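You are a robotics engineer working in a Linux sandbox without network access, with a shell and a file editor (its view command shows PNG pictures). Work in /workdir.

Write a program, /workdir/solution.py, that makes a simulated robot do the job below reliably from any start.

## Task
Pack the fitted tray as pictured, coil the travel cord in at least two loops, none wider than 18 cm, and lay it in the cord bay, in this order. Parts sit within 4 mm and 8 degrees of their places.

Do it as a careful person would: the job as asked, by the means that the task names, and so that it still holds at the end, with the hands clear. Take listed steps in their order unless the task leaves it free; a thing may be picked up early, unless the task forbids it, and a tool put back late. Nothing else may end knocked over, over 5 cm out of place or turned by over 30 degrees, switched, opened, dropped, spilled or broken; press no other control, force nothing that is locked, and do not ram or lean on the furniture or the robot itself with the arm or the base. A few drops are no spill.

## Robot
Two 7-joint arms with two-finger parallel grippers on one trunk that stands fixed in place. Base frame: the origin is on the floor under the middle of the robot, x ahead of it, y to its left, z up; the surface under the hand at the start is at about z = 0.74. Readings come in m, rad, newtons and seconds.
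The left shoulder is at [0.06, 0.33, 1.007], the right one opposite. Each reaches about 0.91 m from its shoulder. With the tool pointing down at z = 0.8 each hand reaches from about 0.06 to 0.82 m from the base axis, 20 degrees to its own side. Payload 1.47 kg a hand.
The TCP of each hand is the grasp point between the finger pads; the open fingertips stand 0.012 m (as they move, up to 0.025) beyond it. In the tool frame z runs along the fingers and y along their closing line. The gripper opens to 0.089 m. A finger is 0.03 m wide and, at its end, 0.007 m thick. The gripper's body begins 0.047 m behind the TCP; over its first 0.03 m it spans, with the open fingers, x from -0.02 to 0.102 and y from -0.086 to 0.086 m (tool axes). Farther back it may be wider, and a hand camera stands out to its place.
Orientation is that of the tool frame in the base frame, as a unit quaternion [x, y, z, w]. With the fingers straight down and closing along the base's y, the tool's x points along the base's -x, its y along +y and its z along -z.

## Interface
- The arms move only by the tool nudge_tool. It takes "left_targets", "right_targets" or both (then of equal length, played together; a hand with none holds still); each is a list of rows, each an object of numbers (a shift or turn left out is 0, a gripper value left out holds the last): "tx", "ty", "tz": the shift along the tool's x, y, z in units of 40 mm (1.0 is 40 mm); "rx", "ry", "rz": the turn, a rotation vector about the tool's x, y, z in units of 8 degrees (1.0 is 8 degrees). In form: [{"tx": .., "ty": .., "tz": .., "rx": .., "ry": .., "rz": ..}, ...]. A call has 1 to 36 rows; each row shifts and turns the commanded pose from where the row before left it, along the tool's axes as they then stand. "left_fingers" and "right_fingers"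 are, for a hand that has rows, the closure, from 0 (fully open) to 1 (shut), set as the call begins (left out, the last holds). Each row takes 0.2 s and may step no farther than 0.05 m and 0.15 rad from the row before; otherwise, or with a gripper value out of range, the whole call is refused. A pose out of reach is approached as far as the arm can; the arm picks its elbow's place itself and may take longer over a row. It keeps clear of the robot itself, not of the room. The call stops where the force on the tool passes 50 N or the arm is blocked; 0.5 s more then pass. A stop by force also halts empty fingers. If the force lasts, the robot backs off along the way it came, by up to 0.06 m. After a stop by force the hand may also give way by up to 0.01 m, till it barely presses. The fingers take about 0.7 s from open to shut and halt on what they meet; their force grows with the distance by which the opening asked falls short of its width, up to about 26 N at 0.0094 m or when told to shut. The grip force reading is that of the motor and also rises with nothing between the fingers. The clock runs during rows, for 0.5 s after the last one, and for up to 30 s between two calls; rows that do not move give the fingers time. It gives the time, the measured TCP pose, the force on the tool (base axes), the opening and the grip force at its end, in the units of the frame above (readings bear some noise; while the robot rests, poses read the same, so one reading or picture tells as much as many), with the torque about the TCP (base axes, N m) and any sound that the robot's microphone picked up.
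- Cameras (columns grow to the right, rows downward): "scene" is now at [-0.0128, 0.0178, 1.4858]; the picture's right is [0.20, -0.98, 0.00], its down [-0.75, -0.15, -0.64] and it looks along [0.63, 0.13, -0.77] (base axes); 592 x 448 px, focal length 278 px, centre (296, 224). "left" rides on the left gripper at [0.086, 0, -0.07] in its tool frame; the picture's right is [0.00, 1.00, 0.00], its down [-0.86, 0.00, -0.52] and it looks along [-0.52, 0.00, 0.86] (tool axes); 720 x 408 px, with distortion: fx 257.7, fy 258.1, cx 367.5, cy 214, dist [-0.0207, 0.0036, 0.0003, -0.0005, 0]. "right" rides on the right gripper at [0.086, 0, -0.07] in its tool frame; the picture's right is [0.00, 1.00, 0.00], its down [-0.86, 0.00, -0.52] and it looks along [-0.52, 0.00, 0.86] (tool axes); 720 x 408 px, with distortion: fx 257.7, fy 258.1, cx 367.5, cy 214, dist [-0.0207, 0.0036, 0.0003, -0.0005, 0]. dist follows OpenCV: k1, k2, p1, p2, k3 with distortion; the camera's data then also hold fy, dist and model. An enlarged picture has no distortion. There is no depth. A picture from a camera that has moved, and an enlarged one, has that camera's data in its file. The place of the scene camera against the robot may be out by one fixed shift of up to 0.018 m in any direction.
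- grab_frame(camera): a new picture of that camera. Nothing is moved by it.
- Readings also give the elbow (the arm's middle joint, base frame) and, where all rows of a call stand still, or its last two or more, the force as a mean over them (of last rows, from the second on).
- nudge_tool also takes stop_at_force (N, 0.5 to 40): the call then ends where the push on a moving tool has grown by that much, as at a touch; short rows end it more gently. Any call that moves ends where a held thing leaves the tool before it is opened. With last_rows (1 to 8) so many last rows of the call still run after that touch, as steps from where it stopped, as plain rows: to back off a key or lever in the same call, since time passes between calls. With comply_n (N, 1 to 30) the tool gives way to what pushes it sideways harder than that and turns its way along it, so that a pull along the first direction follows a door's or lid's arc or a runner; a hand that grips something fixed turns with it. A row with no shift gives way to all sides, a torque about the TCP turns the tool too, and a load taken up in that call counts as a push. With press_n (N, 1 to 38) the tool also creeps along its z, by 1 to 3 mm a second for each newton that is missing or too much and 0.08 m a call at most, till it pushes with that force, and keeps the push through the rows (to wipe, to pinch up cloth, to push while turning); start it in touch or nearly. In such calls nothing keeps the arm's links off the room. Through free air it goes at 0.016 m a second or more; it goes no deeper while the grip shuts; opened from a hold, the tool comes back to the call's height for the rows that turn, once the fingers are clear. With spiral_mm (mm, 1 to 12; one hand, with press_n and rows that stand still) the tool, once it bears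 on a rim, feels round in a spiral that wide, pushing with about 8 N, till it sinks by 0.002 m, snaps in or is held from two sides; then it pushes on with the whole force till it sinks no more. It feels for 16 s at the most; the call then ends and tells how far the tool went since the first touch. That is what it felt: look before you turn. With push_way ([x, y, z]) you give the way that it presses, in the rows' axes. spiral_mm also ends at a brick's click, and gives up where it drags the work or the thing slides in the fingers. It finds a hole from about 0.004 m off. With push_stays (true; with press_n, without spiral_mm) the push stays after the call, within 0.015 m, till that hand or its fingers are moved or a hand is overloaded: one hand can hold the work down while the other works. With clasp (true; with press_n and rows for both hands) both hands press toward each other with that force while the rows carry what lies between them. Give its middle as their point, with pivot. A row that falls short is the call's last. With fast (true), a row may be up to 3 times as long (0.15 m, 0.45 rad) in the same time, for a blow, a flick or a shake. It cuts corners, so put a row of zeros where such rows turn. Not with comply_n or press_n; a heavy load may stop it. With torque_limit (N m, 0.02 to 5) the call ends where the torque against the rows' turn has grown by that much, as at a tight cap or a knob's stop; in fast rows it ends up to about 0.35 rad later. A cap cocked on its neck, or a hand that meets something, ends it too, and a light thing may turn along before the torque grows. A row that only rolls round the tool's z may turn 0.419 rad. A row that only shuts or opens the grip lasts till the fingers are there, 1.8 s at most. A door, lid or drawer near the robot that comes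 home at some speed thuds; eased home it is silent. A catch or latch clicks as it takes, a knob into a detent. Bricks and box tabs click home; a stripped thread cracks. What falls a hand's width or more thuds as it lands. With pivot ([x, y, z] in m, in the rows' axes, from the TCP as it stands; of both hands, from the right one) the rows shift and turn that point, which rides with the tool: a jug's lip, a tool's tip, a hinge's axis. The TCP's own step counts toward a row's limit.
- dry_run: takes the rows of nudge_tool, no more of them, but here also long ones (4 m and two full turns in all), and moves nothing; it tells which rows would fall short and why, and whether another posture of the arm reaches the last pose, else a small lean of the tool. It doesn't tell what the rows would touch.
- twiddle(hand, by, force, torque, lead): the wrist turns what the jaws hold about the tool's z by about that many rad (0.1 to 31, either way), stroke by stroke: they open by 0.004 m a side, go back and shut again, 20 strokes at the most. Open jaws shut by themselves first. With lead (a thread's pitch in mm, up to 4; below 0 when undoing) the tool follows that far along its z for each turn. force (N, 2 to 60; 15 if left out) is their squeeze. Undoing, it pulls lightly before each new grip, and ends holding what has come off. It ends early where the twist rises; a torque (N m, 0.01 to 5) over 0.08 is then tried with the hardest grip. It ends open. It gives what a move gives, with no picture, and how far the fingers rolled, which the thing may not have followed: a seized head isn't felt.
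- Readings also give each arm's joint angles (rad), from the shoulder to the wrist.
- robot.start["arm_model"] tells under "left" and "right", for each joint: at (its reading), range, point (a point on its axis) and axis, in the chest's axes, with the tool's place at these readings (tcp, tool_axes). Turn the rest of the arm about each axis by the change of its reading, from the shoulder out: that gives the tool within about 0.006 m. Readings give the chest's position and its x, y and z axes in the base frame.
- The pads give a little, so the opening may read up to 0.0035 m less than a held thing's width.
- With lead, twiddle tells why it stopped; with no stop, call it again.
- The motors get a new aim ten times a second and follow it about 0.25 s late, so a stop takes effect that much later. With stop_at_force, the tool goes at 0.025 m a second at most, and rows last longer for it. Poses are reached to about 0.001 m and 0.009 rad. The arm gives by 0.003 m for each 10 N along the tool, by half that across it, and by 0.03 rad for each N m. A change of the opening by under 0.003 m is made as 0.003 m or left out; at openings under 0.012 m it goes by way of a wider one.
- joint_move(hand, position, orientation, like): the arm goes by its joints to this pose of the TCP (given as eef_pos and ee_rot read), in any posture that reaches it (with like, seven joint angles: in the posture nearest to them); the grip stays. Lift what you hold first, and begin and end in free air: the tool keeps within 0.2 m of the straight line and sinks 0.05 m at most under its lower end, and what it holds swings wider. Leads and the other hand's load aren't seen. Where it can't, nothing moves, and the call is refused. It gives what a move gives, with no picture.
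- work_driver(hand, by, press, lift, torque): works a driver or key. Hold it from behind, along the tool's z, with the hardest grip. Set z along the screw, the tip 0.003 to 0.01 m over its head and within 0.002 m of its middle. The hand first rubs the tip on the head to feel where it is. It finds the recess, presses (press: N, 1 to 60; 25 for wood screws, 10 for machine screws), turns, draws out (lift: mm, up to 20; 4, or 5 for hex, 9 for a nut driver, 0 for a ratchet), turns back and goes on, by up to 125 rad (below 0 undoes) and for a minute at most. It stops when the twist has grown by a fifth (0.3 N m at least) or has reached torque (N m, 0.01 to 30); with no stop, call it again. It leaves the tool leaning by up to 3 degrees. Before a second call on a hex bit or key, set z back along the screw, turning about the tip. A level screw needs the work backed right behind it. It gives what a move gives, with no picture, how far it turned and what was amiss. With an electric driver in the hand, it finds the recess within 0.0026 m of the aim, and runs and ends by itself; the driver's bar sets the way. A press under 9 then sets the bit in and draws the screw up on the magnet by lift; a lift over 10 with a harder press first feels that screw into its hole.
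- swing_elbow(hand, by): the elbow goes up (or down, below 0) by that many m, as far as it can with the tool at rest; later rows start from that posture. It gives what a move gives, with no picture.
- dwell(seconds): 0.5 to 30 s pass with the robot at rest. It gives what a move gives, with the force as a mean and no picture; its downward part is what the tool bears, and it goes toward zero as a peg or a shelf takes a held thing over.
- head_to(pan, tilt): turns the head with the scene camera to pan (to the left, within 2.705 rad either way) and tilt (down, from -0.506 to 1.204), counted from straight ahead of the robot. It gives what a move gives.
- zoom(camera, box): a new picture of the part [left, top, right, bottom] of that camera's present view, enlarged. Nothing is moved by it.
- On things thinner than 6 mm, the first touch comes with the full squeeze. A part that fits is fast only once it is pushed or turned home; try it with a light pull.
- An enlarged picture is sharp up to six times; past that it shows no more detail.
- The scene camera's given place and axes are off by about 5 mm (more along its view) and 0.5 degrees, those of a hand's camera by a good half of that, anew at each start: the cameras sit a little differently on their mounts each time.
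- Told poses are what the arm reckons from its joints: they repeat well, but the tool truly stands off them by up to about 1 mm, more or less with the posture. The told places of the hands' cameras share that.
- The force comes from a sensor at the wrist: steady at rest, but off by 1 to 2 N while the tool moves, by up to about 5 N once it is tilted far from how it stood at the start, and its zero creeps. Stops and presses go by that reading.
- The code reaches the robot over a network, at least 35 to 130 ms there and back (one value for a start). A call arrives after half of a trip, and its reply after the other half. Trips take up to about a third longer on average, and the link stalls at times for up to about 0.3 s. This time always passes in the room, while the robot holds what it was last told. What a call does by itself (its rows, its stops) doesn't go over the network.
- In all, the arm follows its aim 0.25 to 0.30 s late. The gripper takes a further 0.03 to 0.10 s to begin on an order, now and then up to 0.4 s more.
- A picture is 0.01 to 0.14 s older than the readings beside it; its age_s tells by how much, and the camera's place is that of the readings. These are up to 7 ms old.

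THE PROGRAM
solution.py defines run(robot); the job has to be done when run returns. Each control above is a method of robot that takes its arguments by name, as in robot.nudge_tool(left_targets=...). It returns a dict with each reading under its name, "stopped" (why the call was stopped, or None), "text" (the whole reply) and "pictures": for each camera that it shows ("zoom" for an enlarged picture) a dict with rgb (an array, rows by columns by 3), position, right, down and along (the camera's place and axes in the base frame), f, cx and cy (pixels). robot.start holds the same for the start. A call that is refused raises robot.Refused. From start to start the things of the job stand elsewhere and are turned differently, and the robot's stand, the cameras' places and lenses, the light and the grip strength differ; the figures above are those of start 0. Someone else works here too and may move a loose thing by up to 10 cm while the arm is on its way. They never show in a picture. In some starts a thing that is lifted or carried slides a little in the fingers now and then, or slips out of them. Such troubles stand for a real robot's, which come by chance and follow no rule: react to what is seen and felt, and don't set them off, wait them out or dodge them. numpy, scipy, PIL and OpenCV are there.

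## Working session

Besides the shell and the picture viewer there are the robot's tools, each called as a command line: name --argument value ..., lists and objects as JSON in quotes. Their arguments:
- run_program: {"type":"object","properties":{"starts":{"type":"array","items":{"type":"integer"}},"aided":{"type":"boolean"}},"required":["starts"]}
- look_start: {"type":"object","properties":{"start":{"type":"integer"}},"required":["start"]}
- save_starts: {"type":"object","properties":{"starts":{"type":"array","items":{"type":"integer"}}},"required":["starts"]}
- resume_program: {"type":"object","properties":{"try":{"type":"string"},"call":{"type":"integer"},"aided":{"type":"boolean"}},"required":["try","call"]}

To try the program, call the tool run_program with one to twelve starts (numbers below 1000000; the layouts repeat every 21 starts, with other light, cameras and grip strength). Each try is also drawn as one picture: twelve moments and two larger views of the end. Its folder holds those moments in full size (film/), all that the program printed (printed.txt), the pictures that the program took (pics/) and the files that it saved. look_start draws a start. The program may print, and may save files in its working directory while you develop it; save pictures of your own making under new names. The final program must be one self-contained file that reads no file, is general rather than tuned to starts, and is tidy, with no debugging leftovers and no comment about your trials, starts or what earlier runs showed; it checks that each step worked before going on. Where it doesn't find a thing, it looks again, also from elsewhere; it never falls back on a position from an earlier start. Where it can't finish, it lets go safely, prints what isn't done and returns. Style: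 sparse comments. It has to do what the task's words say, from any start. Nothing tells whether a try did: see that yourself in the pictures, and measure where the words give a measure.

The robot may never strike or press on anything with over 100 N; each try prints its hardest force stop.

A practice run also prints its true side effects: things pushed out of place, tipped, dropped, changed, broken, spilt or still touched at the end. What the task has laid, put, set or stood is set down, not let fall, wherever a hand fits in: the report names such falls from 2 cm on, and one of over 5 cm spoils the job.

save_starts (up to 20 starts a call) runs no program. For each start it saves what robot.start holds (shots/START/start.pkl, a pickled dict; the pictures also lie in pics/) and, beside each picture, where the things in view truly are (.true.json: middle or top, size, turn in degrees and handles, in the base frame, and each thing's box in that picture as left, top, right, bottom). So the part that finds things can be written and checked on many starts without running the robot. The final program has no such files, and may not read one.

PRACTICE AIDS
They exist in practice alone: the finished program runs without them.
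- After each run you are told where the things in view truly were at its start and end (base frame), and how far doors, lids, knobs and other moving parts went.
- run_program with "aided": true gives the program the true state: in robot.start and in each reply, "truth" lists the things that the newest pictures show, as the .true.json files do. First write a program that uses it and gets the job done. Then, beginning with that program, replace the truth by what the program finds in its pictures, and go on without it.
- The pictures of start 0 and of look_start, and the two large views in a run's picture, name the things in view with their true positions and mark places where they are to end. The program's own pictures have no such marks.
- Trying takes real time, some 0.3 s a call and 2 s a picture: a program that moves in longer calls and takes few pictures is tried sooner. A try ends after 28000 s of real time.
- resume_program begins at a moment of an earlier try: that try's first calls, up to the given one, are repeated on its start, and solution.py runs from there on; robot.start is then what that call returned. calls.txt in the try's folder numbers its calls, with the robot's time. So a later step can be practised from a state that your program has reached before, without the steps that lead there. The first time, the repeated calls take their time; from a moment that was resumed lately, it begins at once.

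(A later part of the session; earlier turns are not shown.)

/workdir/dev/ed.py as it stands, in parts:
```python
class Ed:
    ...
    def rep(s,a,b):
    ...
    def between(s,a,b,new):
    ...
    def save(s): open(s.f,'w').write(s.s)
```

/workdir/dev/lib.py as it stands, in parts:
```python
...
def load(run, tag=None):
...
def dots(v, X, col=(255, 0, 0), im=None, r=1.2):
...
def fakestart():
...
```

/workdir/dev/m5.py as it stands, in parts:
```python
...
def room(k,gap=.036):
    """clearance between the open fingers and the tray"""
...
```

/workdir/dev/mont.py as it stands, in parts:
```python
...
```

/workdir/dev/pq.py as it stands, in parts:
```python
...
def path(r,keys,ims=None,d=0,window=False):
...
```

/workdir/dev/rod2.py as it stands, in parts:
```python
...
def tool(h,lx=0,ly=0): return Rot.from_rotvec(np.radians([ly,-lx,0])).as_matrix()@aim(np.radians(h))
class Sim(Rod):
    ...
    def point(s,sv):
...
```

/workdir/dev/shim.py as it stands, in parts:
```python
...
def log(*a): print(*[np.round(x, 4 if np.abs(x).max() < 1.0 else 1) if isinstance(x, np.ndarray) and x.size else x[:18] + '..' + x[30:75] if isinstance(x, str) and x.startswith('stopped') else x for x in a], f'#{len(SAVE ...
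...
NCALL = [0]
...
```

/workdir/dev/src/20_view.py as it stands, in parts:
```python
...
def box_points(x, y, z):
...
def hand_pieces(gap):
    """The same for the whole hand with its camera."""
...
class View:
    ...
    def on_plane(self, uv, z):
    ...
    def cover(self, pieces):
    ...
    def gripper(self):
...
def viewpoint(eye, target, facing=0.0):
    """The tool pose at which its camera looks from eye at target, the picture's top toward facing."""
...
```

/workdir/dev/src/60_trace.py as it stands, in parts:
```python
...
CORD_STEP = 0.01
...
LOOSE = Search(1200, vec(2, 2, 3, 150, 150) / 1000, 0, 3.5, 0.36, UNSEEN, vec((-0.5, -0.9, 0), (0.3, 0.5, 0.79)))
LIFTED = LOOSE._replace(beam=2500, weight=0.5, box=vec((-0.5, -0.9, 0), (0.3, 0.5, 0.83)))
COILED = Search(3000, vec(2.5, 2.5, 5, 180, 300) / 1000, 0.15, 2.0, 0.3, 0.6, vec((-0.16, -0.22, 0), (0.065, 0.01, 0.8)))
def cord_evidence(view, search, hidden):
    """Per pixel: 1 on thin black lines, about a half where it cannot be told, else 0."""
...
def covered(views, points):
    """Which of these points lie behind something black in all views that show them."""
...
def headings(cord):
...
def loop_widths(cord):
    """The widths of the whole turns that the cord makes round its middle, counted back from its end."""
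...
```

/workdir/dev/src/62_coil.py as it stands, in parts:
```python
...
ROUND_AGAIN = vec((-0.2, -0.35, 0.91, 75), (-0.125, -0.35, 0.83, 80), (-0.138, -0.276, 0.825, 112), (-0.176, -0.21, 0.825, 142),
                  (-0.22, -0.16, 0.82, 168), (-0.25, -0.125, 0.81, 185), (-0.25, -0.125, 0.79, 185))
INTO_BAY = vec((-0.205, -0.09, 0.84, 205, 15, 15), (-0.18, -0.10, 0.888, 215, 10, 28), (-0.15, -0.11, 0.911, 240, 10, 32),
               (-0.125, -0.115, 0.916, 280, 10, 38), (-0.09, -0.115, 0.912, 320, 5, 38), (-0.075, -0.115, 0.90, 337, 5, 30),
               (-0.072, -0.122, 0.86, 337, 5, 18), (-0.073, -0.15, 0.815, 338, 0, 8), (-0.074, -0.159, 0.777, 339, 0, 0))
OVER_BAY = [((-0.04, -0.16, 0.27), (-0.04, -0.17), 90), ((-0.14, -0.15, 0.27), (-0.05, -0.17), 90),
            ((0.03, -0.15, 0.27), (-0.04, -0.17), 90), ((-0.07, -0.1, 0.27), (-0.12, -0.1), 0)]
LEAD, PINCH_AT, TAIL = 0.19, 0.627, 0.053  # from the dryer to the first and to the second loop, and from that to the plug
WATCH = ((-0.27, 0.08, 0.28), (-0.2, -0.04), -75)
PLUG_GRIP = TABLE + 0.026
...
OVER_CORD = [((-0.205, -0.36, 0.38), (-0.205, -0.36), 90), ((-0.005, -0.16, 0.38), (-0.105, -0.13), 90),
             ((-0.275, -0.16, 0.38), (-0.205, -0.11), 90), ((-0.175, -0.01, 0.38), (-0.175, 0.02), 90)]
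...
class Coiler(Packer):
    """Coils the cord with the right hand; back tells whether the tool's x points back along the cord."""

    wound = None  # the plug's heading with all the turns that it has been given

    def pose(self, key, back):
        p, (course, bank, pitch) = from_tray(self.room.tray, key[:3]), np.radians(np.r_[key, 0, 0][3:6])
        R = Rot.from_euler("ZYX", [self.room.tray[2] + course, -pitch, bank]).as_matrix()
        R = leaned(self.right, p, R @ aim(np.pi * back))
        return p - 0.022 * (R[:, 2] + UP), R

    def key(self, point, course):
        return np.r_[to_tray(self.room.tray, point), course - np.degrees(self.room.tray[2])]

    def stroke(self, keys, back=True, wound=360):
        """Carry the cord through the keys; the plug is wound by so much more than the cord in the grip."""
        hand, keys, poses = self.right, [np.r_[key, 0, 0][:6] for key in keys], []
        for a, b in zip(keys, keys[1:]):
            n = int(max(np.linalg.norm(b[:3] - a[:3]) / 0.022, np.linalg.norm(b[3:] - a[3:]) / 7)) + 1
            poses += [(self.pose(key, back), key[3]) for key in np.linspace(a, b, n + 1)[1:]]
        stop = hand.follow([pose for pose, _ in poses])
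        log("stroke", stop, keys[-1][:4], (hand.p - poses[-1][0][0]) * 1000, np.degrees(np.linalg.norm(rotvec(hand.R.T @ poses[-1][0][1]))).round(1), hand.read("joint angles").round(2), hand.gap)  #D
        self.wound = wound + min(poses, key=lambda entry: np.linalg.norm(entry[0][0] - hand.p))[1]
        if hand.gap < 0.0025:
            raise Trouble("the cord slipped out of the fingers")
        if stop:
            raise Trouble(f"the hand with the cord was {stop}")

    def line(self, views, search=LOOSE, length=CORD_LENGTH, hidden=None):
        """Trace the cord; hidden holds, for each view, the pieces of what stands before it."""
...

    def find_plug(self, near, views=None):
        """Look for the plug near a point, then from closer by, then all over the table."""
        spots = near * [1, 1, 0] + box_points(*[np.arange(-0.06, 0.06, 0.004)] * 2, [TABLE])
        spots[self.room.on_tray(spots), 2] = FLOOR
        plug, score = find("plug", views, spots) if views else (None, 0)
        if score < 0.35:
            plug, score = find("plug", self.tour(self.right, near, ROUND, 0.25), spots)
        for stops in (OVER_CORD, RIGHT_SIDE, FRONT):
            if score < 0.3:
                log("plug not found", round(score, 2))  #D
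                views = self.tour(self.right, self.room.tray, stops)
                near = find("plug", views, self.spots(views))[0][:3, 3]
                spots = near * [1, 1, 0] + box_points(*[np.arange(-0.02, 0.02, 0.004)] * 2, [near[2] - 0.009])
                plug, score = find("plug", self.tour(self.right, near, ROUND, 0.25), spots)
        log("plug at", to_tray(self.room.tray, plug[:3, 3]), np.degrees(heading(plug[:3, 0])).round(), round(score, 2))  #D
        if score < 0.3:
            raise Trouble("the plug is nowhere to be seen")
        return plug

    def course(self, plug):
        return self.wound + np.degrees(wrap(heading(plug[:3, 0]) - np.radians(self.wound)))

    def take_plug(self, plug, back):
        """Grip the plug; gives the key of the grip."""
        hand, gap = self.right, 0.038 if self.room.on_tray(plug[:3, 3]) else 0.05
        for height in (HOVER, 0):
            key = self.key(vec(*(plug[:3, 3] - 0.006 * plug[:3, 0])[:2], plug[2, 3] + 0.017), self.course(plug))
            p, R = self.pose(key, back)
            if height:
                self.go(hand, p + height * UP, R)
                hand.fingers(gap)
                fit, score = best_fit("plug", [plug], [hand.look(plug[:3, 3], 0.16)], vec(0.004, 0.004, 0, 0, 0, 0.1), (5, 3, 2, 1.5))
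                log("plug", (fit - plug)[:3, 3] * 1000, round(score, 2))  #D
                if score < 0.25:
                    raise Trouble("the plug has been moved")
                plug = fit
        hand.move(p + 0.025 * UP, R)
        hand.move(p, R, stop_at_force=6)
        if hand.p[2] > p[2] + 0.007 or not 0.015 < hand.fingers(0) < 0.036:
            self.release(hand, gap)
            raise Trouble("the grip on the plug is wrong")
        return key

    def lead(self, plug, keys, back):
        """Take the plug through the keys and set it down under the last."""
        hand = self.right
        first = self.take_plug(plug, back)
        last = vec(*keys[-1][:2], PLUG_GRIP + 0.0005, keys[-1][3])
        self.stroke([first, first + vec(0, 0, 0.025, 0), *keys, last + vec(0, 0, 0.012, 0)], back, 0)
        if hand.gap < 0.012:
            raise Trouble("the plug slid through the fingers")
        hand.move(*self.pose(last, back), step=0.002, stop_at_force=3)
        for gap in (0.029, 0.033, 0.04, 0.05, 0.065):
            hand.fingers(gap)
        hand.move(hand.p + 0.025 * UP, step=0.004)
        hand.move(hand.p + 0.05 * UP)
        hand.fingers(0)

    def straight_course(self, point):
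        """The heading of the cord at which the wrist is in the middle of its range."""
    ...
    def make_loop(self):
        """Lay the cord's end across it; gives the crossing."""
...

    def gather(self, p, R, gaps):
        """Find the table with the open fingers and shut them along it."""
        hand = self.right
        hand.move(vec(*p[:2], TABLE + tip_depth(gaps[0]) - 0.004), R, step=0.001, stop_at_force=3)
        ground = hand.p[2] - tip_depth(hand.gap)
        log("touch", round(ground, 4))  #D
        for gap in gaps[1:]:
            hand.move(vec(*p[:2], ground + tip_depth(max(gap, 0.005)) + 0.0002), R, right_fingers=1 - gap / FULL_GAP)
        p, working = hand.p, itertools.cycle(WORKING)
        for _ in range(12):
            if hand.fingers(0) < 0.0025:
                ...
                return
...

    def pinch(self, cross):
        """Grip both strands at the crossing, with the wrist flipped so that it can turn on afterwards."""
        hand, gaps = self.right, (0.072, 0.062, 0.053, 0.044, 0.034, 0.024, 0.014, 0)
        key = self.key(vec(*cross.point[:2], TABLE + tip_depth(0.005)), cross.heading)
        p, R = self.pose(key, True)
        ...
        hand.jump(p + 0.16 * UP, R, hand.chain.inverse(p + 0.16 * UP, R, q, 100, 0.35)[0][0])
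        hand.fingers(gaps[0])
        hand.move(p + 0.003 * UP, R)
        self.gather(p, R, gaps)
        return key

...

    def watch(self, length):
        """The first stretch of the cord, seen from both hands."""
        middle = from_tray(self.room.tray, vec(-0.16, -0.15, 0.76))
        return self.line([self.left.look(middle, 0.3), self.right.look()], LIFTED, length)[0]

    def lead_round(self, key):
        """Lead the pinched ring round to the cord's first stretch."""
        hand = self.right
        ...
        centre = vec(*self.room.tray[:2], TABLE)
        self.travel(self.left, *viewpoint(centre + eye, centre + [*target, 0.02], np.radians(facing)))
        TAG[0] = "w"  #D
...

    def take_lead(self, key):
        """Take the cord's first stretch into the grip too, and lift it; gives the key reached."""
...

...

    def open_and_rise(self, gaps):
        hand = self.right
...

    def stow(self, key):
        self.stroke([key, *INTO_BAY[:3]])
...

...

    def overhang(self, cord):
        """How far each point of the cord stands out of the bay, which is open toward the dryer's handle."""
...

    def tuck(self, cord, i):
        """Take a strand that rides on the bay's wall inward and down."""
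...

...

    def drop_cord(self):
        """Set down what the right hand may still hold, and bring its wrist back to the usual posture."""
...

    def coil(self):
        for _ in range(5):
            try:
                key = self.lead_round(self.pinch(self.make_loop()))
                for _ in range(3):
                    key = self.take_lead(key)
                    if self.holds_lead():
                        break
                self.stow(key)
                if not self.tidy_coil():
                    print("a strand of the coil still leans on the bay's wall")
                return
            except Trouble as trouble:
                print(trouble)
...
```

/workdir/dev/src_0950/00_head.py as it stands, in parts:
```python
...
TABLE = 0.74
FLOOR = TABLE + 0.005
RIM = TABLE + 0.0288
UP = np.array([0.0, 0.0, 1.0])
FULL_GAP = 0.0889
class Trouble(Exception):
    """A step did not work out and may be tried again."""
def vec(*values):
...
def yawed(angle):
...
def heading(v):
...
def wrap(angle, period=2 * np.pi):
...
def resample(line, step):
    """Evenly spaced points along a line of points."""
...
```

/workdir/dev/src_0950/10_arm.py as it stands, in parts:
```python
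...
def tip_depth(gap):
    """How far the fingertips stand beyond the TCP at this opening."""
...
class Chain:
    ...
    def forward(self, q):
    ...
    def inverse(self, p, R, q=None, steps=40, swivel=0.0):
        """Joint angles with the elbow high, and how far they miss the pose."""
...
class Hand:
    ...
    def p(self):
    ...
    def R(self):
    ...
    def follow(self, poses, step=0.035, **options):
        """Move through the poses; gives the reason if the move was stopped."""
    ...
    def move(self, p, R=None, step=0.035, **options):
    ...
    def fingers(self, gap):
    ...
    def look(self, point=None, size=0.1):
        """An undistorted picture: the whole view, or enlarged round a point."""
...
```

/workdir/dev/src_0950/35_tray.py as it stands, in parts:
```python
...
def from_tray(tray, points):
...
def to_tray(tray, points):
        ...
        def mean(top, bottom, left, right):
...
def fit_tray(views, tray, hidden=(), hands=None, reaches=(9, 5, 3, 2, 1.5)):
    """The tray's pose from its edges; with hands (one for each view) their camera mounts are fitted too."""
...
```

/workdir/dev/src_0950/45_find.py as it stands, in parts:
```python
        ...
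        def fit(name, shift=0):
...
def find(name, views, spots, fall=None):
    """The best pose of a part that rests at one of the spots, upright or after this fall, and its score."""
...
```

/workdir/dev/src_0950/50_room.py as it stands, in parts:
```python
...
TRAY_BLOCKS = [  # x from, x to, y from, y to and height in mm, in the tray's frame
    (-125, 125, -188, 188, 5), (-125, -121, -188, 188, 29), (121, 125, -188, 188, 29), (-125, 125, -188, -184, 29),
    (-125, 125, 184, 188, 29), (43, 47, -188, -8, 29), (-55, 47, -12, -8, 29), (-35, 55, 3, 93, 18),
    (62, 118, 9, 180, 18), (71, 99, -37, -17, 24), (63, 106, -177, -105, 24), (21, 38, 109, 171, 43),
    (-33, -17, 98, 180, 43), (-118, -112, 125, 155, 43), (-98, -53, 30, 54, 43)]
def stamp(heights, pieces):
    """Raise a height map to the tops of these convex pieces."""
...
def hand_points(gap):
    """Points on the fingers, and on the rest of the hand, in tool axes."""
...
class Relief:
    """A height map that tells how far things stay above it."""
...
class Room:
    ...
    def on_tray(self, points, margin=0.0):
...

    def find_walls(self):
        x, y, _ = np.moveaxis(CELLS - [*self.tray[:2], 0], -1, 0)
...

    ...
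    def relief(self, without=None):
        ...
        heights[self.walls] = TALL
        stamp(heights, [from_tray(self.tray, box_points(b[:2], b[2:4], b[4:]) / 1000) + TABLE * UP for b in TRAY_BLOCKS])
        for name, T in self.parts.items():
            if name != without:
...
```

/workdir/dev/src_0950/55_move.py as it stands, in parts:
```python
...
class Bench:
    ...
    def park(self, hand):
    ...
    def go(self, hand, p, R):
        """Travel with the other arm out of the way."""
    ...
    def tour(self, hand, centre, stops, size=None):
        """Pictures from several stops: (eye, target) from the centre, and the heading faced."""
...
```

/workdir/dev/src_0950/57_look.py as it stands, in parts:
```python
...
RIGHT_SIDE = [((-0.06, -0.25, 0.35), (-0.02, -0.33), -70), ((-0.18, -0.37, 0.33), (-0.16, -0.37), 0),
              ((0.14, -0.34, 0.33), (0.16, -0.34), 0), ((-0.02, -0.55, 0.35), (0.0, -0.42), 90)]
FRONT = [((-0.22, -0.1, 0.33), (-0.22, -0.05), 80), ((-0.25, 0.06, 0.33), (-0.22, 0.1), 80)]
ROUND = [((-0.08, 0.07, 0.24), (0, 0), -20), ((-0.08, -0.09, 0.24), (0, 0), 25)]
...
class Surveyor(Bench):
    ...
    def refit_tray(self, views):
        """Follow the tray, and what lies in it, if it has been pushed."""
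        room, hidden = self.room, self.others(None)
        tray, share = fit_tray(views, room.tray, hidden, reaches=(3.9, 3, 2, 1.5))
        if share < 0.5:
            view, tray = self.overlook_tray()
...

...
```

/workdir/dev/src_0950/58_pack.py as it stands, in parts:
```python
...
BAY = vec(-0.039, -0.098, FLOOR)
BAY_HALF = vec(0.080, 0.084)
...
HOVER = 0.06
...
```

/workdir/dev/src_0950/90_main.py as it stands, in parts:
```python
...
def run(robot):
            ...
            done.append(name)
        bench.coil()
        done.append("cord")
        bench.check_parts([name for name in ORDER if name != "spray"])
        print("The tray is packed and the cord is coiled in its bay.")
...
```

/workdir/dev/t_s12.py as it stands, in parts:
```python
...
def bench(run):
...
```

View /tmp/b.png

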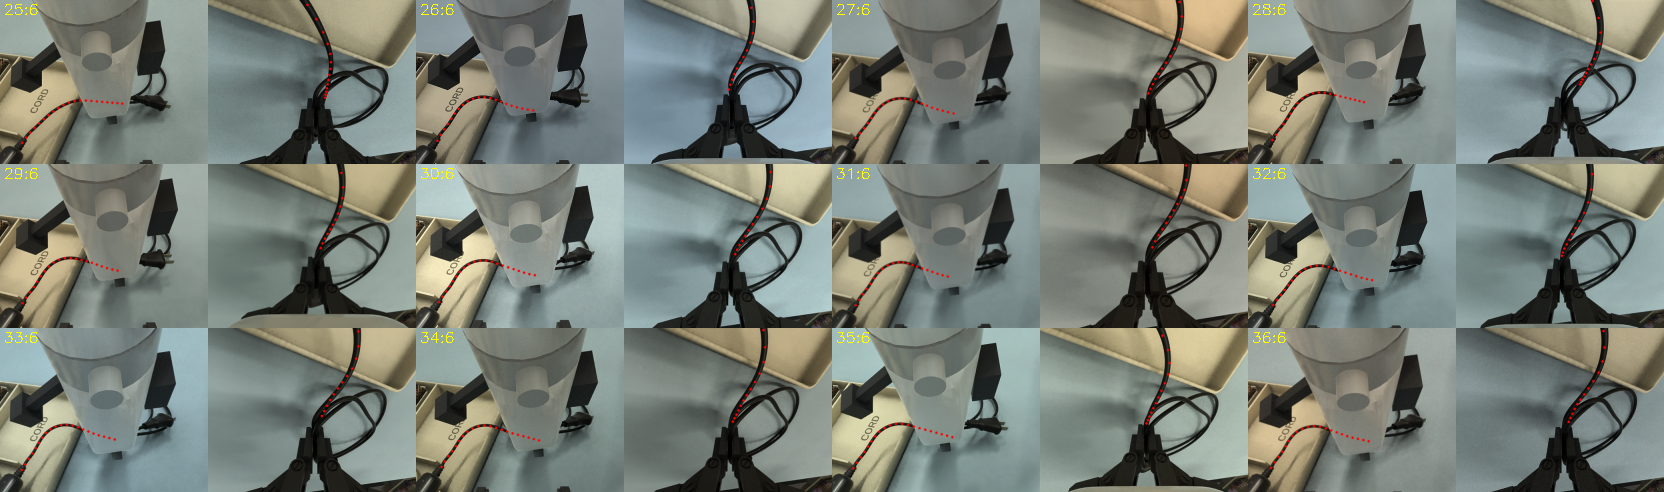

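```bash
cd /workdir; cat > /tmp/t.py <<'E'
import sys; sys.path.insert(0,'/workdir/dev')
from t_s12 import *
b=bench('052'); V=load('052','low'); ims=[]
for l,r in (V[:2],V[2:]):
    im=(255*(l.raw['rgb']/255)**.75).astype(np.uint8)
    for m,c in ((l.gripper(),(0,255,0)),(l.cover([r.tcp+p@r.tool.T for p in hand_pieces(r.gap)]),(255,0,0))):
        cs,_=cv2.findContours(m.astype(np.uint8),cv2.RETR_LIST,cv2.CHAIN_APPROX_SIMPLE); cv2.drawContours(im,cs,-1,c,1)
    im=dots(l,from_tray(b.room.tray,vec((-.084,.002,.781),(-.21,-.10,.745),(-.22,-.08,.745),(-.25,-.125,.765))),(255,255,0),im,3)
    ims.append(im); print(to_tray(b.room.tray,l.p),to_tray(b.room.tray,l.tcp),l.tool[:,2],to_tray(b.room.tray,r.tcp))
cv2.imwrite('/tmp/a.png',np.hstack(ims)[...,::-1])
for tray in ((.625,.11),(.625,.06),(.675,.06)):
  for eye,tg,f in (((-.16,.17,.19),(-.17,-.07),75),((-.19,.16,.18),(-.17,-.07),95),((-.2,.15,.2),(-.17,-.07),-85),((-.25,.13,.19),(-.17,-.07),-70)):
    c=vec(*tray,TABLE); p,R=viewpoint(c+eye,c+[*tg,.04],np.radians(f)); q,m=b.left.chain.inverse(p,R); J=b.left.chain.forward(q)[2]
    print(tray,eye,f,(p-c).round(3),R[:,2].round(2),m.round(4),q[0].round(1),J[0,[3,5]].round(2).tolist())
E
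python3 /tmp/t.py
```

```text
[-0.2413  0.1427  0.897 ] [-0.2285  0.0407  0.879 ] [ 0.4546 -0.4485 -0.7695] [-0.2185 -0.0868  0.7997]
[-0.1632  0.164   0.9261] [-0.1887  0.0666  0.8986] [ 0.3069 -0.5287 -0.7914] [-0.2185 -0.0867  0.7997]
(0.625, 0.11) (-0.16, 0.17, 0.19) 75 [-0.188  0.067  0.159] [ 0.31 -0.53 -0.79] [0.] [ 0.3 -0.3 -0.   2.7  1.1  0.5  0.3] [[0.02, 0.34, 1.3], [0.3, 0.26, 1.1]]
(0.625, 0.11) (-0.19, 0.16, 0.18) 95 [-0.181  0.052  0.158] [ 0.04 -0.46 -0.89] [0.] [ 0.2 -0.1 -0.   2.5  0.7  0.8  1.4] [[0.07, 0.33, 1.3], [0.36, 0.26, 1.12]]
(0.625, 0.11) (-0.2, 0.15, 0.2) -85 [-0.189  0.088  0.109] [ 0.1  -0.99 -0.08] [0.] [-0.3  0.4 -0.   2.4  1.4  1.5 -2.9] [[0.23, 0.38, 1.25], [0.39, 0.43, 0.94]]
(0.625, 0.11) (-0.25, 0.13, 0.19) -70 [-0.225  0.071  0.1  ] [ 0.35 -0.93 -0.07] [0.0213] [-0.3  0.3 -0.   2.7  1.6  1.5 -3. ] [[0.2, 0.37, 1.26], [0.31, 0.4, 0.93]]
(0.625, 0.06) (-0.16, 0.17, 0.19) 75 [-0.188  0.067  0.159] [ 0.31 -0.53 -0.79] [0.] [ 0.5 -0.2 -0.   2.7  1.2  0.4  0.4] [[0.04, 0.34, 1.3], [0.3, 0.22, 1.1]]
(0.625, 0.06) (-0.19, 0.16, 0.18) 95 [-0.181  0.052  0.158] [ 0.04 -0.46 -0.89] [0.] [ 0.4 -0.1 -0.   2.4  0.7  0.7  1.5] [[0.08, 0.32, 1.3], [0.36, 0.21, 1.12]]
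(0.625, 0.06) (-0.2, 0.15, 0.2) -85 [-0.189  0.088  0.109] [ 0.1  -0.99 -0.08] [0.] [-0.2  0.4 -0.   2.4  1.5  1.5 -2.9] [[0.23, 0.36, 1.25], [0.39, 0.38, 0.94]]
(0.625, 0.06) (-0.25, 0.13, 0.19) -70 [-0.225  0.071  0.1  ] [ 0.35 -0.93 -0.07] [0.0256] [-0.   0.3 -0.1  2.7  1.8  1.5 -3. ] [[0.21, 0.34, 1.27], [0.31, 0.35, 0.93]]
(0.675, 0.06) (-0.16, 0.17, 0.19) 75 [-0.188  0.067  0.159] [ 0.31 -0.53 -0.79] [0.] [ 0.4 -0.1 -0.   2.5  1.2  0.4  0.4] [[0.08, 0.32, 1.3], [0.35, 0.21, 1.1]]
(0.675, 0.06) (-0.19, 0.16, 0.18) 95 [-0.181  0.052  0.158] [ 0.04 -0.46 -0.89] [0.] [ 0.3  0.  -0.   2.3  0.7  0.7  1.5] [[0.12, 0.31, 1.3], [0.41, 0.21, 1.12]]
(0.675, 0.06) (-0.2, 0.15, 0.2) -85 [-0.189  0.088  0.109] [ 0.1  -0.99 -0.08] [0.] [-0.1  0.5 -0.   2.3  1.5  1.5 -2.8] [[0.25, 0.36, 1.24], [0.43, 0.38, 0.94]]
(0.675, 0.06) (-0.25, 0.13, 0.19) -70 [-0.225  0.071  0.1  ] [ 0.35 -0.93 -0.07] [0.0031] [-0.1  0.4 -0.   2.6  1.8  1.5 -3. ] [[0.22, 0.34, 1.26], [0.35, 0.35, 0.93]]
```

View /tmp/a.png

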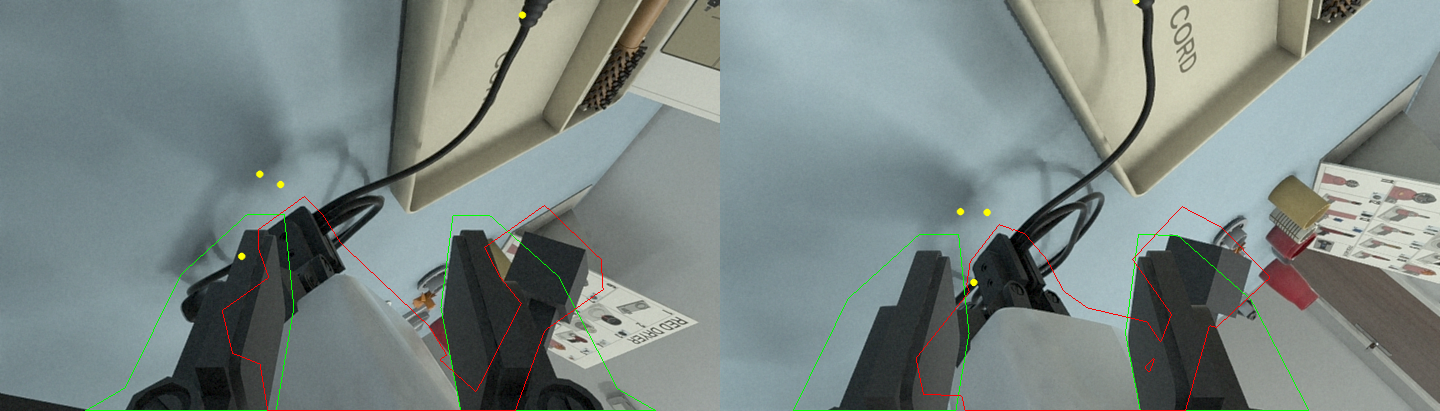

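```bash
cd /workdir; cat > dev/t_keys2.py <<'E'
from lib import *
class Rb: start=fakestart()
b=Coiler(Rb); K=eval(sys.argv[1])
for tray in ((.625,.11),(.675,.06)):
    b.room.tray=vec(*tray,0); ks=[np.r_[k,0,0][:6] for k in K]; q=None; print(tray)
    for a,c in zip([ks[0]]+ks,ks):
        worst=0
        for k in np.linspace(a,c,5)[1:]:
            p,R=b.pose(k,True); q,m=b.right.chain.inverse(p,R,q,30,.3); worst=max(worst,m[0])
        g=p+.018*R[:,2]; fw=-R[:,0]; inw=R[:,1]; c0=g+.075*R[:,2]; low=c0[2]-.07*np.hypot(R[2,2],R[2,0])
        print('  ',c[:3],int(c[3]),f'miss {worst*1000:.0f} pitch {np.degrees(np.arcsin(fw[2])):.0f} bank {np.degrees(np.arcsin(inw[2])):.0f} d {np.linalg.norm(to_tray(b.room.tray,g)-[-.084,.002,.781]):.3f} ring {to_tray(b.room.tray,c0)[:2].round(3)} low {low:.3f} q4 {q[0,3]:.1f}')
E
python3 dev/t_keys2.py "INTO_BAY[1:7]"; python3 dev/t_keys2.py "[(-.18,-.095,.895,215,15,28),(-.15,-.10,.922,240,15,32),(-.12,-.10,.93,280,15,38),(-.085,-.10,.93,320,12,38),(-.06,-.10,.92,337,10,32),(-.04,-.08,.935,337,25,35),(-.07,-.12,.86,337,5,18)]"
```

```text
(0.625, 0.11)
   [-0.18  -0.1    0.888] 215 miss 0 pitch 28 bank 9 d 0.164 ring [-0.2   -0.129] low 0.735 q4 1.2
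   [-0.15  -0.11   0.911] 240 miss 0 pitch 32 bank 8 d 0.170 ring [-0.158 -0.148] low 0.760 q4 1.2
   [-0.125 -0.115  0.916] 280 miss 0 pitch 38 bank 8 d 0.169 ring [-0.105 -0.155] low 0.770 q4 1.5
   [-0.09  -0.115  0.912] 320 miss 0 pitch 38 bank 4 d 0.161 ring [-0.053 -0.138] low 0.764 q4 1.9
   [-0.075 -0.115  0.9  ] 337 miss 0 pitch 30 bank 4 d 0.154 ring [-0.04  -0.123] low 0.747 q4 2.0
   [-0.072 -0.122  0.86 ] 337 miss 0 pitch 18 bank 5 d 0.138 ring [-0.049 -0.125] low 0.701 q4 2.0
(0.675, 0.06)
   [-0.18  -0.1    0.888] 215 miss 0 pitch 28 bank 9 d 0.164 ring [-0.2   -0.129] low 0.735 q4 1.2
   [-0.15  -0.11   0.911] 240 miss 0 pitch 32 bank 8 d 0.170 ring [-0.158 -0.148] low 0.760 q4 1.2
   [-0.125 -0.115  0.916] 280 miss 0 pitch 38 bank 8 d 0.169 ring [-0.105 -0.155] low 0.770 q4 1.6
   [-0.09  -0.115  0.912] 320 miss 0 pitch 38 bank 4 d 0.161 ring [-0.053 -0.138] low 0.764 q4 1.9
   [-0.075 -0.115  0.9  ] 337 miss 0 pitch 30 bank 4 d 0.154 ring [-0.04  -0.123] low 0.747 q4 2.0
   [-0.072 -0.122  0.86 ] 337 miss 0 pitch 18 bank 5 d 0.138 ring [-0.049 -0.125] low 0.701 q4 1.9
(0.625, 0.11)
   [-0.18  -0.095  0.895] 215 miss 0 pitch 28 bank 13 d 0.165 ring [-0.196 -0.129] low 0.744 q4 1.2
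   [-0.15  -0.1    0.922] 240 miss 0 pitch 32 bank 13 d 0.171 ring [-0.152 -0.141] low 0.774 q4 1.2
   [-0.12 -0.1   0.93] 280 miss 0 pitch 38 bank 12 d 0.168 ring [-0.094 -0.138] low 0.785 q4 1.6
   [-0.085 -0.1    0.93 ] 320 miss 0 pitch 38 bank 9 d 0.165 ring [-0.043 -0.116] low 0.784 q4 1.9
   [-0.06 -0.1   0.92] 337 miss 0 pitch 32 bank 8 d 0.159 ring [-0.021 -0.103] low 0.769 q4 2.0
   [-0.04  -0.08   0.935] 337 miss 0 pitch 35 bank 20 d 0.164 ring [ 0.006 -0.067] low 0.795 q4 2.1
   [-0.07 -0.12  0.86] 337 miss 0 pitch 18 bank 5 d 0.137 ring [-0.047 -0.123] low 0.701 q4 2.0
(0.675, 0.06)
   [-0.18  -0.095  0.895] 215 miss 0 pitch 28 bank 13 d 0.165 ring [-0.196 -0.129] low 0.744 q4 1.2
   [-0.15  -0.1    0.922] 240 miss 0 pitch 32 bank 13 d 0.171 ring [-0.152 -0.141] low 0.774 q4 1.2
   [-0.12 -0.1   0.93] 280 miss 0 pitch 38 bank 12 d 0.168 ring [-0.095 -0.138] low 0.785 q4 1.6
   [-0.085 -0.1    0.93 ] 320 miss 0 pitch 38 bank 9 d 0.165 ring [-0.043 -0.116] low 0.784 q4 2.0
   [-0.06 -0.1   0.92] 337 miss 0 pitch 32 bank 8 d 0.159 ring [-0.021 -0.103] low 0.769 q4 2.0
   [-0.04  -0.08   0.935] 337 miss 0 pitch 35 bank 20 d 0.164 ring [ 0.006 -0.067] low 0.795 q4 2.0
   [-0.07 -0.12  0.86] 337 miss 0 pitch 18 bank 5 d 0.137 ring [-0.047 -0.123] low 0.701 q4 1.9
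```

```bash
cd /workdir; cat > /tmp/t.py <<'E'
import sys; sys.path.insert(0,'/workdir/dev')
from t_s12 import *
b=bench('055_start25'); ims=[]
for tag in ('a1','a2','a3'):
    V=load('055_start25',tag); 
    for v in (V[0],V[2]): ims.append(cv2.resize(v.raw['rgb'],(540,306),interpolation=cv2.INTER_AREA))
cv2.imwrite('/tmp/a.png',np.vstack([np.hstack(ims[::2]),np.hstack(ims[1::2])])[...,::-1]); print(b.room.tray)
E
python3 /tmp/t.py
```

```text
[ 0.6766  0.0613 -0.0042]
```

View /tmp/a.png

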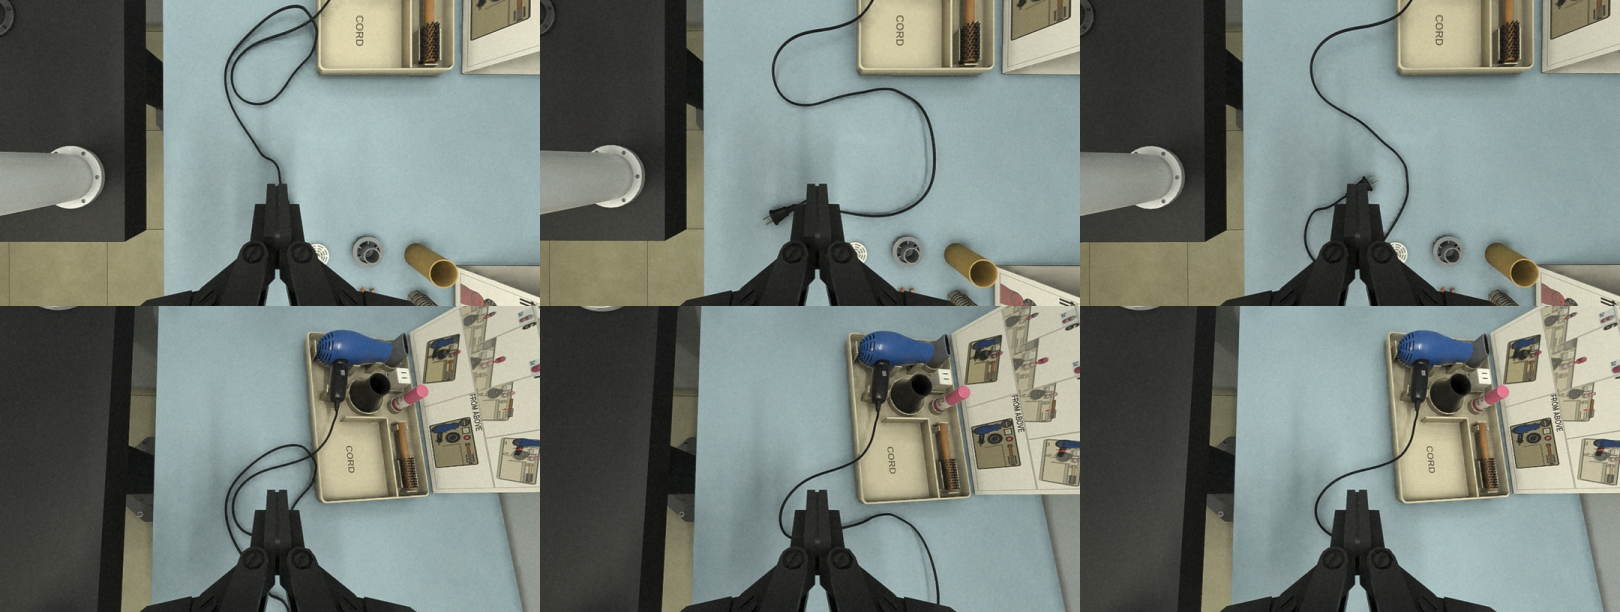

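```bash
cd /workdir; python3 - <<'E'
import sys; sys.path.insert(0,'dev')
from ed import Ed
e=Ed('60_trace.py')
e.rep("LOOSE._replace(beam=2500, weight=0.5,","LOOSE._replace(beam=2500, weight=0.2,").save()

e=Ed('50_room.py')
e.rep("        stamp(heights, [from_tray(self.tray, box_points(b[:2], b[2:4], b[4:]) / 1000) + TABLE * UP for b in TRAY_BLOCKS])\n","        stamp(heights, self.tray_pieces())\n")
e.rep("    def find_walls(self):","""    def tray_pieces(self):
        return [from_tray(self.tray, box_points(b[:2], b[2:4], b[4:]) / 1000) + TABLE * UP for b in TRAY_BLOCKS]

    def find_walls(self):""").save()

e=Ed('57_look.py')
e.rep("""        tray, share = fit_tray(views, room.tray, hidden, reaches=(3.9, 3, 2, 1.5))
""","""        tray, share = room.tray, 0
        for shift in np.r_[[vec(0, 0, 0)], box_points((-0.004, 0.004), (-0.004, 0.004), [0])]:
            if share < 0.8:
                tray, share = max((tray, share - 0.02 * (share == 0)), fit_tray(views, room.tray + shift, hidden, reaches=(3.9, 3, 2, 1.5)),
                                  key=lambda fit: fit[1])
""".replace("(tray, share - 0.02 * (share == 0))","(tray, share)").replace(",\n                                  key",", key")).save()

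e=Ed('62_coil.py')
e.between("INTO_BAY = ","OVER_BAY = ",'''OVER_WALL = vec((-0.205, -0.09, 0.84, 205, 15, 15), (-0.18, -0.095, 0.895, 215, 14, 28), (-0.15, -0.10, 0.922, 240, 14, 32),
                (-0.12, -0.10, 0.93, 280, 14, 38), (-0.085, -0.10, 0.928, 320, 10, 38), (-0.072, -0.11, 0.905, 337, 5, 30),
                (-0.072, -0.12, 0.86, 337, 5, 18))
SWEEP = vec((-0.075, -0.11, 0.9, 337, 10, 30), (-0.08, -0.095, 0.93, 330, 25, 38), (-0.04, -0.08, 0.935, 337, 28, 35),
            (-0.05, -0.1, 0.91, 337, 15, 28))
INTO_BAY = vec((-0.073, -0.144, 0.815, 338, 0, 8), (-0.074, -0.152, 0.777, 339, 0, 0))
BAY_RIM = resample(vec((-0.124, -0.01, RIM), (-0.124, -0.187, RIM), (0.046, -0.187, RIM), (0.046, -0.01, RIM)), 0.002)
''')
e.rep("WATCH = ((-0.27, 0.08, 0.28), (-0.2, -0.04), -75)","WATCH = ((-0.16, 0.18, 0.195), (-0.17, -0.07, 0.04), 75)")
e.rep("    wound = None  # the plug's heading with all the turns that it has been given\n","    wound = None  # the plug's heading with all the turns that it has been given\n    left_at = None  # where the cord's end was last let go\n")
e.rep("        if hand.gap < 0.0025:\n            raise Trouble(\"the cord slipped","        self.left_at = hand.p\n        if hand.gap < 0.0025:\n            raise Trouble(\"the cord slipped")
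e.between("    def find_plug(self","    def course(self",'''    def find_plug(self, near, views=None):
        """Look for the plug near a point, then where it was left, then all over the table."""
        def open_ground(spots):
            at = to_tray(self.room.tray, spots)[:, :2]
            return spots[~self.room.on_tray(spots) | (np.abs(at - BAY[:2]) < BAY_HALF).all(1)]

        def around(point, reach, views=None):
            spots = point * [1, 1, 0] + box_points(*[np.arange(-reach, reach, 0.004)] * 2, [TABLE])
            spots[self.room.on_tray(spots), 2] = FLOOR
            spots = open_ground(spots)
            return find("plug", views or self.tour(self.right, point, ROUND, 0.3), spots) if len(spots) else (None, 0)

        plug, score = around(near, 0.06, views) if views else (None, 0)
        if score < 0.35:
            plug, score = around(near, 0.06)
        if score < 0.33 and self.left_at is not None:
            plug, score = around(self.left_at, 0.13)
        for stops in (OVER_CORD, RIGHT_SIDE, FRONT):
            if score < 0.33:
                log("plug not found", round(score, 2))  #D
                views = self.tour(self.right, self.room.tray, stops)
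                plug, score = around(find("plug", views, open_ground(self.spots(views)))[0][:3, 3], 0.02)
        if score < 0.33:
            raise Trouble("the plug is nowhere to be seen")
        log("plug at", to_tray(self.room.tray, plug[:3, 3]), np.degrees(heading(plug[:3, 0])).round(), round(score, 2))  #D
        return plug

''')
e.rep("""        hand.move(p + 0.025 * UP, R)
        hand.move(p, R, stop_at_force=6)
""","""        if Relief(stamp(np.zeros_like(self.room.seen), self.room.tray_pieces())).hand(p, R, gap, 0) < -0.002:
            raise Trouble("the plug lies too near a wall of the tray")
        hand.move(p + 0.025 * UP, R)
        hand.move(p, R, stop_at_force=6)
""")
e.between("    def gather(self","        p, working = hand.p",'''    def gather(self, p, R):
        """Find the table with the open fingers, and shut them along it toward p till the strands are clamped."""
        hand, above = self.right, self.right.p
        for wider in (min(hand.gap + 0.018, FULL_GAP), None):
            hand.move(vec(*above[:2], TABLE + tip_depth(hand.gap) - 0.004), R, step=0.001, stop_at_force=3)
            ground = hand.p[2] - tip_depth(hand.gap)
            log("touch", round(ground, 4))  #D
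            if wider is None or ground < TABLE + 0.0032:
                break
            hand.move(hand.p + 0.006 * UP)
            hand.fingers(wider)
        for gap in [*np.arange(hand.gap - 0.01, 0.011, -0.01), 0]:
            hand.move(vec(*p[:2], ground + tip_depth(max(gap, 0.005)) + 0.0002), R, right_fingers=1 - gap / FULL_GAP)
''')
e.rep("        hand, gaps = self.right, (0.072, 0.062, 0.053, 0.044, 0.034, 0.024, 0.014, 0)\n","        hand = self.right\n")
e.rep("        hand.fingers(gaps[0])\n        hand.move(p + 0.003 * UP, R)\n        self.gather(p, R, gaps)\n","        hand.fingers(0.072)\n        hand.move(p + 0.003 * UP, R)\n        self.gather(p, R)\n")
e.between("    def watch(self","    def lead_round",'''    def watch(self, length):
        """The first stretch of the cord, seen from both hands."""
        hand, middle = self.right, from_tray(self.room.tray, vec(-0.16, -0.06, 0.77))
        in_the_way = [hand.p + piece @ hand.R.T for piece in hand_pieces(hand.gap)]
        return self.line([self.left.look(middle, 0.3), hand.look()], LIFTED, length, [in_the_way, []])[0]

''')
e.rep("viewpoint(centre + eye, centre + [*target, 0.02], np.radians(facing))","viewpoint(centre + eye, centre + target, np.radians(facing))")
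e.between("    def take_lead(self","    def open_and_rise",'''    def regrip(self, key):
        """Set the ring down on the cord's first stretch and grip them together; gives the key reached."""
        hand, course = self.right, ROUND_AGAIN[-1, 3]
        inward = yawed(np.radians(course))[:, 1]
        for z in (0.785, 0.777):
            cord = self.watch(LEAD + 0.01)
            last, key = key, self.key(vec(*cord[round(LEAD / CORD_STEP), :2], z) - 0.018 * inward, course)
            log("lower", key * [1000, 1000, 1000, 1], ((cord[16::3] - hand.p) @ hand.R * 1000).round().astype(int).tolist())  #D
            if np.abs(key[:2] - [-0.215, -0.085]).max() > 0.06:
                raise Trouble("the cord does not leave the dryer as it should")
            self.stroke([last, key])
        for u in (0.2, 0.4, 0.7, 1):
            p, R = self.pose(key + u * vec(*0.016 * inward, 12), True)
            hand.move(p, R, right_fingers=1 - 0.054 * u / FULL_GAP)
        hand.move(p + 0.007 * R[:, 1], R, right_fingers=1 - 0.068 / FULL_GAP)
        key += vec(*0.016 * inward, 12)
        self.watch(0.02)  #D
        self.gather(p, R)
        key[2] = hand.p[2]
        raised = vec(*(key[:2] + [0.012, -0.008]), 0.80, 200, 15)
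        self.stroke([key, raised])
        return raised

    def take_lead(self, key):
        """Regrip till the cord's first stretch is seen to rise with the fingers."""
        hand = self.right
        for _ in range(3):
            key = self.regrip(key)
            lead = (self.watch(LEAD) - hand.p) @ hand.R
            log("lead", lead[np.abs(lead[:, 0] - 0.03).argmin()] * 1000, np.abs(lead[:, 0] - 0.03).argmin(), hand.gap)  #D
            if lead[np.abs(lead[:, 0] - 0.03).argmin(), 2] < 0.038:
                return key
        raise Trouble("the fingers do not get the cord's first stretch")

''')
e.between("    def stow(self","    def overhang",'''    def strays(self):
        """Whether a strand hangs on the outer side of the fingers."""
        hand = self.right
        view = hand.look()
        ground = view.on_plane(np.argwhere(cord_evidence(view, COILED, []) > 0.75)[:, ::-1].astype(float), RIM) - hand.p
        outer = (ground @ hand.R[:, 1] < -0.03) & (np.linalg.norm(ground[:, :2], axis=1) < 0.16)
        log("strays", outer.sum())  #D
        return outer.sum() > 120

    def stow(self, key):
        """Carry the coil into the bay, and let go only if no loop has been left outside."""
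        self.park(self.left)
        keys = [key, *OVER_WALL]
        for _ in range(3):
            self.stroke(keys)
            if not self.strays():
                self.stroke([OVER_WALL[-1], *INTO_BAY])
                self.right.look()  #D
                self.open_and_rise((0.012, 0.018, 0.026))
                return
            keys = [OVER_WALL[-1], *SWEEP, OVER_WALL[-1]]
        self.stroke([*OVER_WALL[::-1], key])
        raise Trouble("a loop will not follow into the bay")

    def inspect_coil(self):
        """The line of the coiled cord, with the views that show it."""
        self.right.fingers(0)
        for shift in (0, vec(0.012, 0.02, 0)):
            views = self.tour(self.right, self.room.tray + shift, OVER_BAY, 0.4)
            self.refit_tray(views)
            cord, support = self.line(views, COILED)
            turns = np.ptp(headings(cord)[[0, -1]]) / 360
            log("coiled?", support.mean().round(2), support.min().round(2), "turns", turns.round(2), np.array(loop_widths(cord)), "z", cord[:, 2].mean().round(3), cord[20:, 2].max().round(3), to_tray(self.room.tray, cord[-1]), "out", self.overhang(cord).max().round(4), self.overhang(cord).argmax()); np.save(f"trace_{TAG[0]}.npy", cord)  #D
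            if support.mean() > 0.72 and support.min() > 0.2 and turns > 2:
                return cord, views
        raise Trouble("the cord is not seen to lie in two loops")

''')
e.between("    def tuck(self","    def drop_cord",'''    def riding(self, cord, views):
        """What lies on the bay's walls, as a point, its heading and the opening that takes it; or None."""
        out = self.overhang(cord)
        out[(cord[:, 2] < RIM + 0.001) & (out < 0.009)] = 0
        if out.max() > 0.0025:
            return cord[out.argmax()], headings(cord)[out.argmax()], 0.026
        rim = from_tray(self.room.tray, BAY_RIM)
        under = gaussian_filter1d(covered(views, rim).astype(float), 3)
        if under.max() > 0.4:
            course = headings(rim)[under.argmax()]
            return rim[under.argmax()] + 0.009 * yawed(np.radians(course))[:, 1], course, 0.05
        return None

    def tuck(self, point, course, gap):
        """Take a strand or the plug off the bay's wall, inward and down."""
        hand, straight = self.right, self.straight_course(point)
        key = self.key(vec(*point[:2], RIM), straight + wrap(course - straight, 180))
        p, R = self.pose(key, False)
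        key[2] += RIM + 0.001 - (p + hand_points(0.01)[0] @ R.T)[:, 2].min()
        p, R = self.pose(key, False)
        self.go(hand, p + HOVER * UP, R)
        hand.fingers(gap)
        hand.move(p + 0.015 * UP, R)
        hand.move(p, R, stop_at_force=4)
        width, inset = hand.fingers(0), gap / 2 + 0.003
        log("tuck", key, gap, (hand.p - p) * 1000, hand.gap)  #D
        key[:2] = BAY[:2] + np.clip(key[:2] - BAY[:2], inset - BAY_HALF, BAY_HALF - inset)
        hand.follow([(hand.p + 0.004 * UP, R), self.pose(key + vec(0, 0, 0.004, 0), False)], step=0.006)
        hand.move(hand.p - (RIM - FLOOR - 0.004) * UP, step=0.002, stop_at_force=3)
        self.open_and_rise([max(width + 0.006, 0.013)])

    def tidy_coil(self):
        """Check the coil, and tuck in what stands out."""
        for tucks in range(5):
            TAG[0] = f"z{tucks}"  #D
            cord, views = self.inspect_coil()
            rider = self.riding(cord, views)
            if rider is None or tucks == 4:
                break
            self.tuck(*rider)
        if rider is not None:
            raise Trouble("a strand still lies on the bay's wall")
        if max(loop_widths(cord), default=1) > 0.18:
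            raise Trouble("a loop is too wide")

''')
e.between("    def coil(self","",'''    def coil(self):
        for _ in range(5):
            try:
                self.stow(self.take_lead(self.lead_round(self.pinch(self.make_loop()))))
                return
            except Trouble as trouble:
                print(trouble)
                log("TROUBLE", trouble, NCALL[0])  #D
                self.drop_cord()
        raise Trouble("the cord could not be coiled")


''')
e.save()
Ed('90_main.py').rep("        bench.coil()\n","        bench.coil()\n        bench.tidy_coil()\n").save()
E
sed -n '/def drop_cord/,/def coil/p' dev/src/62_coil.py; grep -n "share < 0.8" -B3 -A3 dev/src/57_look.py
cat > dev/t_st.py <<'E'
from t_s12 import *
import glob
for run in [r.split('/')[-1] for p in sys.argv[1].split(',') for r in sorted(glob.glob(f'runs/{p}*'))]:
    b=bench(run); V=load(run,'w'); out=[]
    for v in (V[-3],V[-1]):
        g=v.on_plane(np.argwhere(cord_evidence(v,COILED,[])>.75)[:,::-1].astype(float),RIM)-v.tcp
        out.append([int(((g@v.tool[:,1]<-m)&(np.linalg.norm(g[:,:2],axis=1)<.16)).sum()) for m in (.02,.03,.045)])
    print(run[-2:],out)
E
python3 dev/t_st.py 055
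```

```text
    def drop_cord(self):
        """Set down what the right hand may still hold, and bring its wrist back to the usual posture."""
        hand = self.right
        if 0.0025 < hand.gap < 0.036 and hand.read("gripper_force") > 3:
            hand.move(vec(*hand.p[:2], PLUG_GRIP), step=0.005, stop_at_force=3)
            self.open_and_rise((hand.gap + 0.008, hand.gap + 0.02))
        if abs(hand.read("joint angles")[4]) > 1.5:
            p, R = self.pose(ROUND_AGAIN[0], True)
            hand.move(vec(*hand.p[:2], p[2]))
            self.swap_wrist(p, R, hand.chain.inverse(p, R)[0][0])

    def coil(self):
127-        room, hidden = self.room, self.others(None)
128-        tray, share = room.tray, 0
129-        for shift in np.r_[[vec(0, 0, 0)], box_points((-0.004, 0.004), (-0.004, 0.004), [0])]:
130:            if share < 0.8:
131-                tray, share = max((tray, share), fit_tray(views, room.tray + shift, hidden, reaches=(3.9, 3, 2, 1.5)), key=lambda fit: fit[1])
132-        if share < 0.5:
133-            view, tray = self.overlook_tray()
25 [[6921, 6288, 5438], [9116, 7711, 4352]]
26 [[0, 0, 0], [33, 11, 0]]
27 [[0, 0, 0], [4, 4, 0]]
28 [[1724, 1522, 964], [4194, 3570, 1973]]
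29 [[1020, 860, 637], [4003, 3563, 2824]]
30 [[0, 0, 0], [51, 44, 0]]
31 [[0, 0, 0], [8, 8, 0]]
32 [[0, 0, 0], [82, 70, 0]]
33 [[0, 0, 0], [0, 0, 0]]
34 [[0, 0, 0], [39, 27, 0]]
35 [[0, 0, 0], [78, 76, 0]]
36 [[0, 0, 0], [32, 32, 0]]
```

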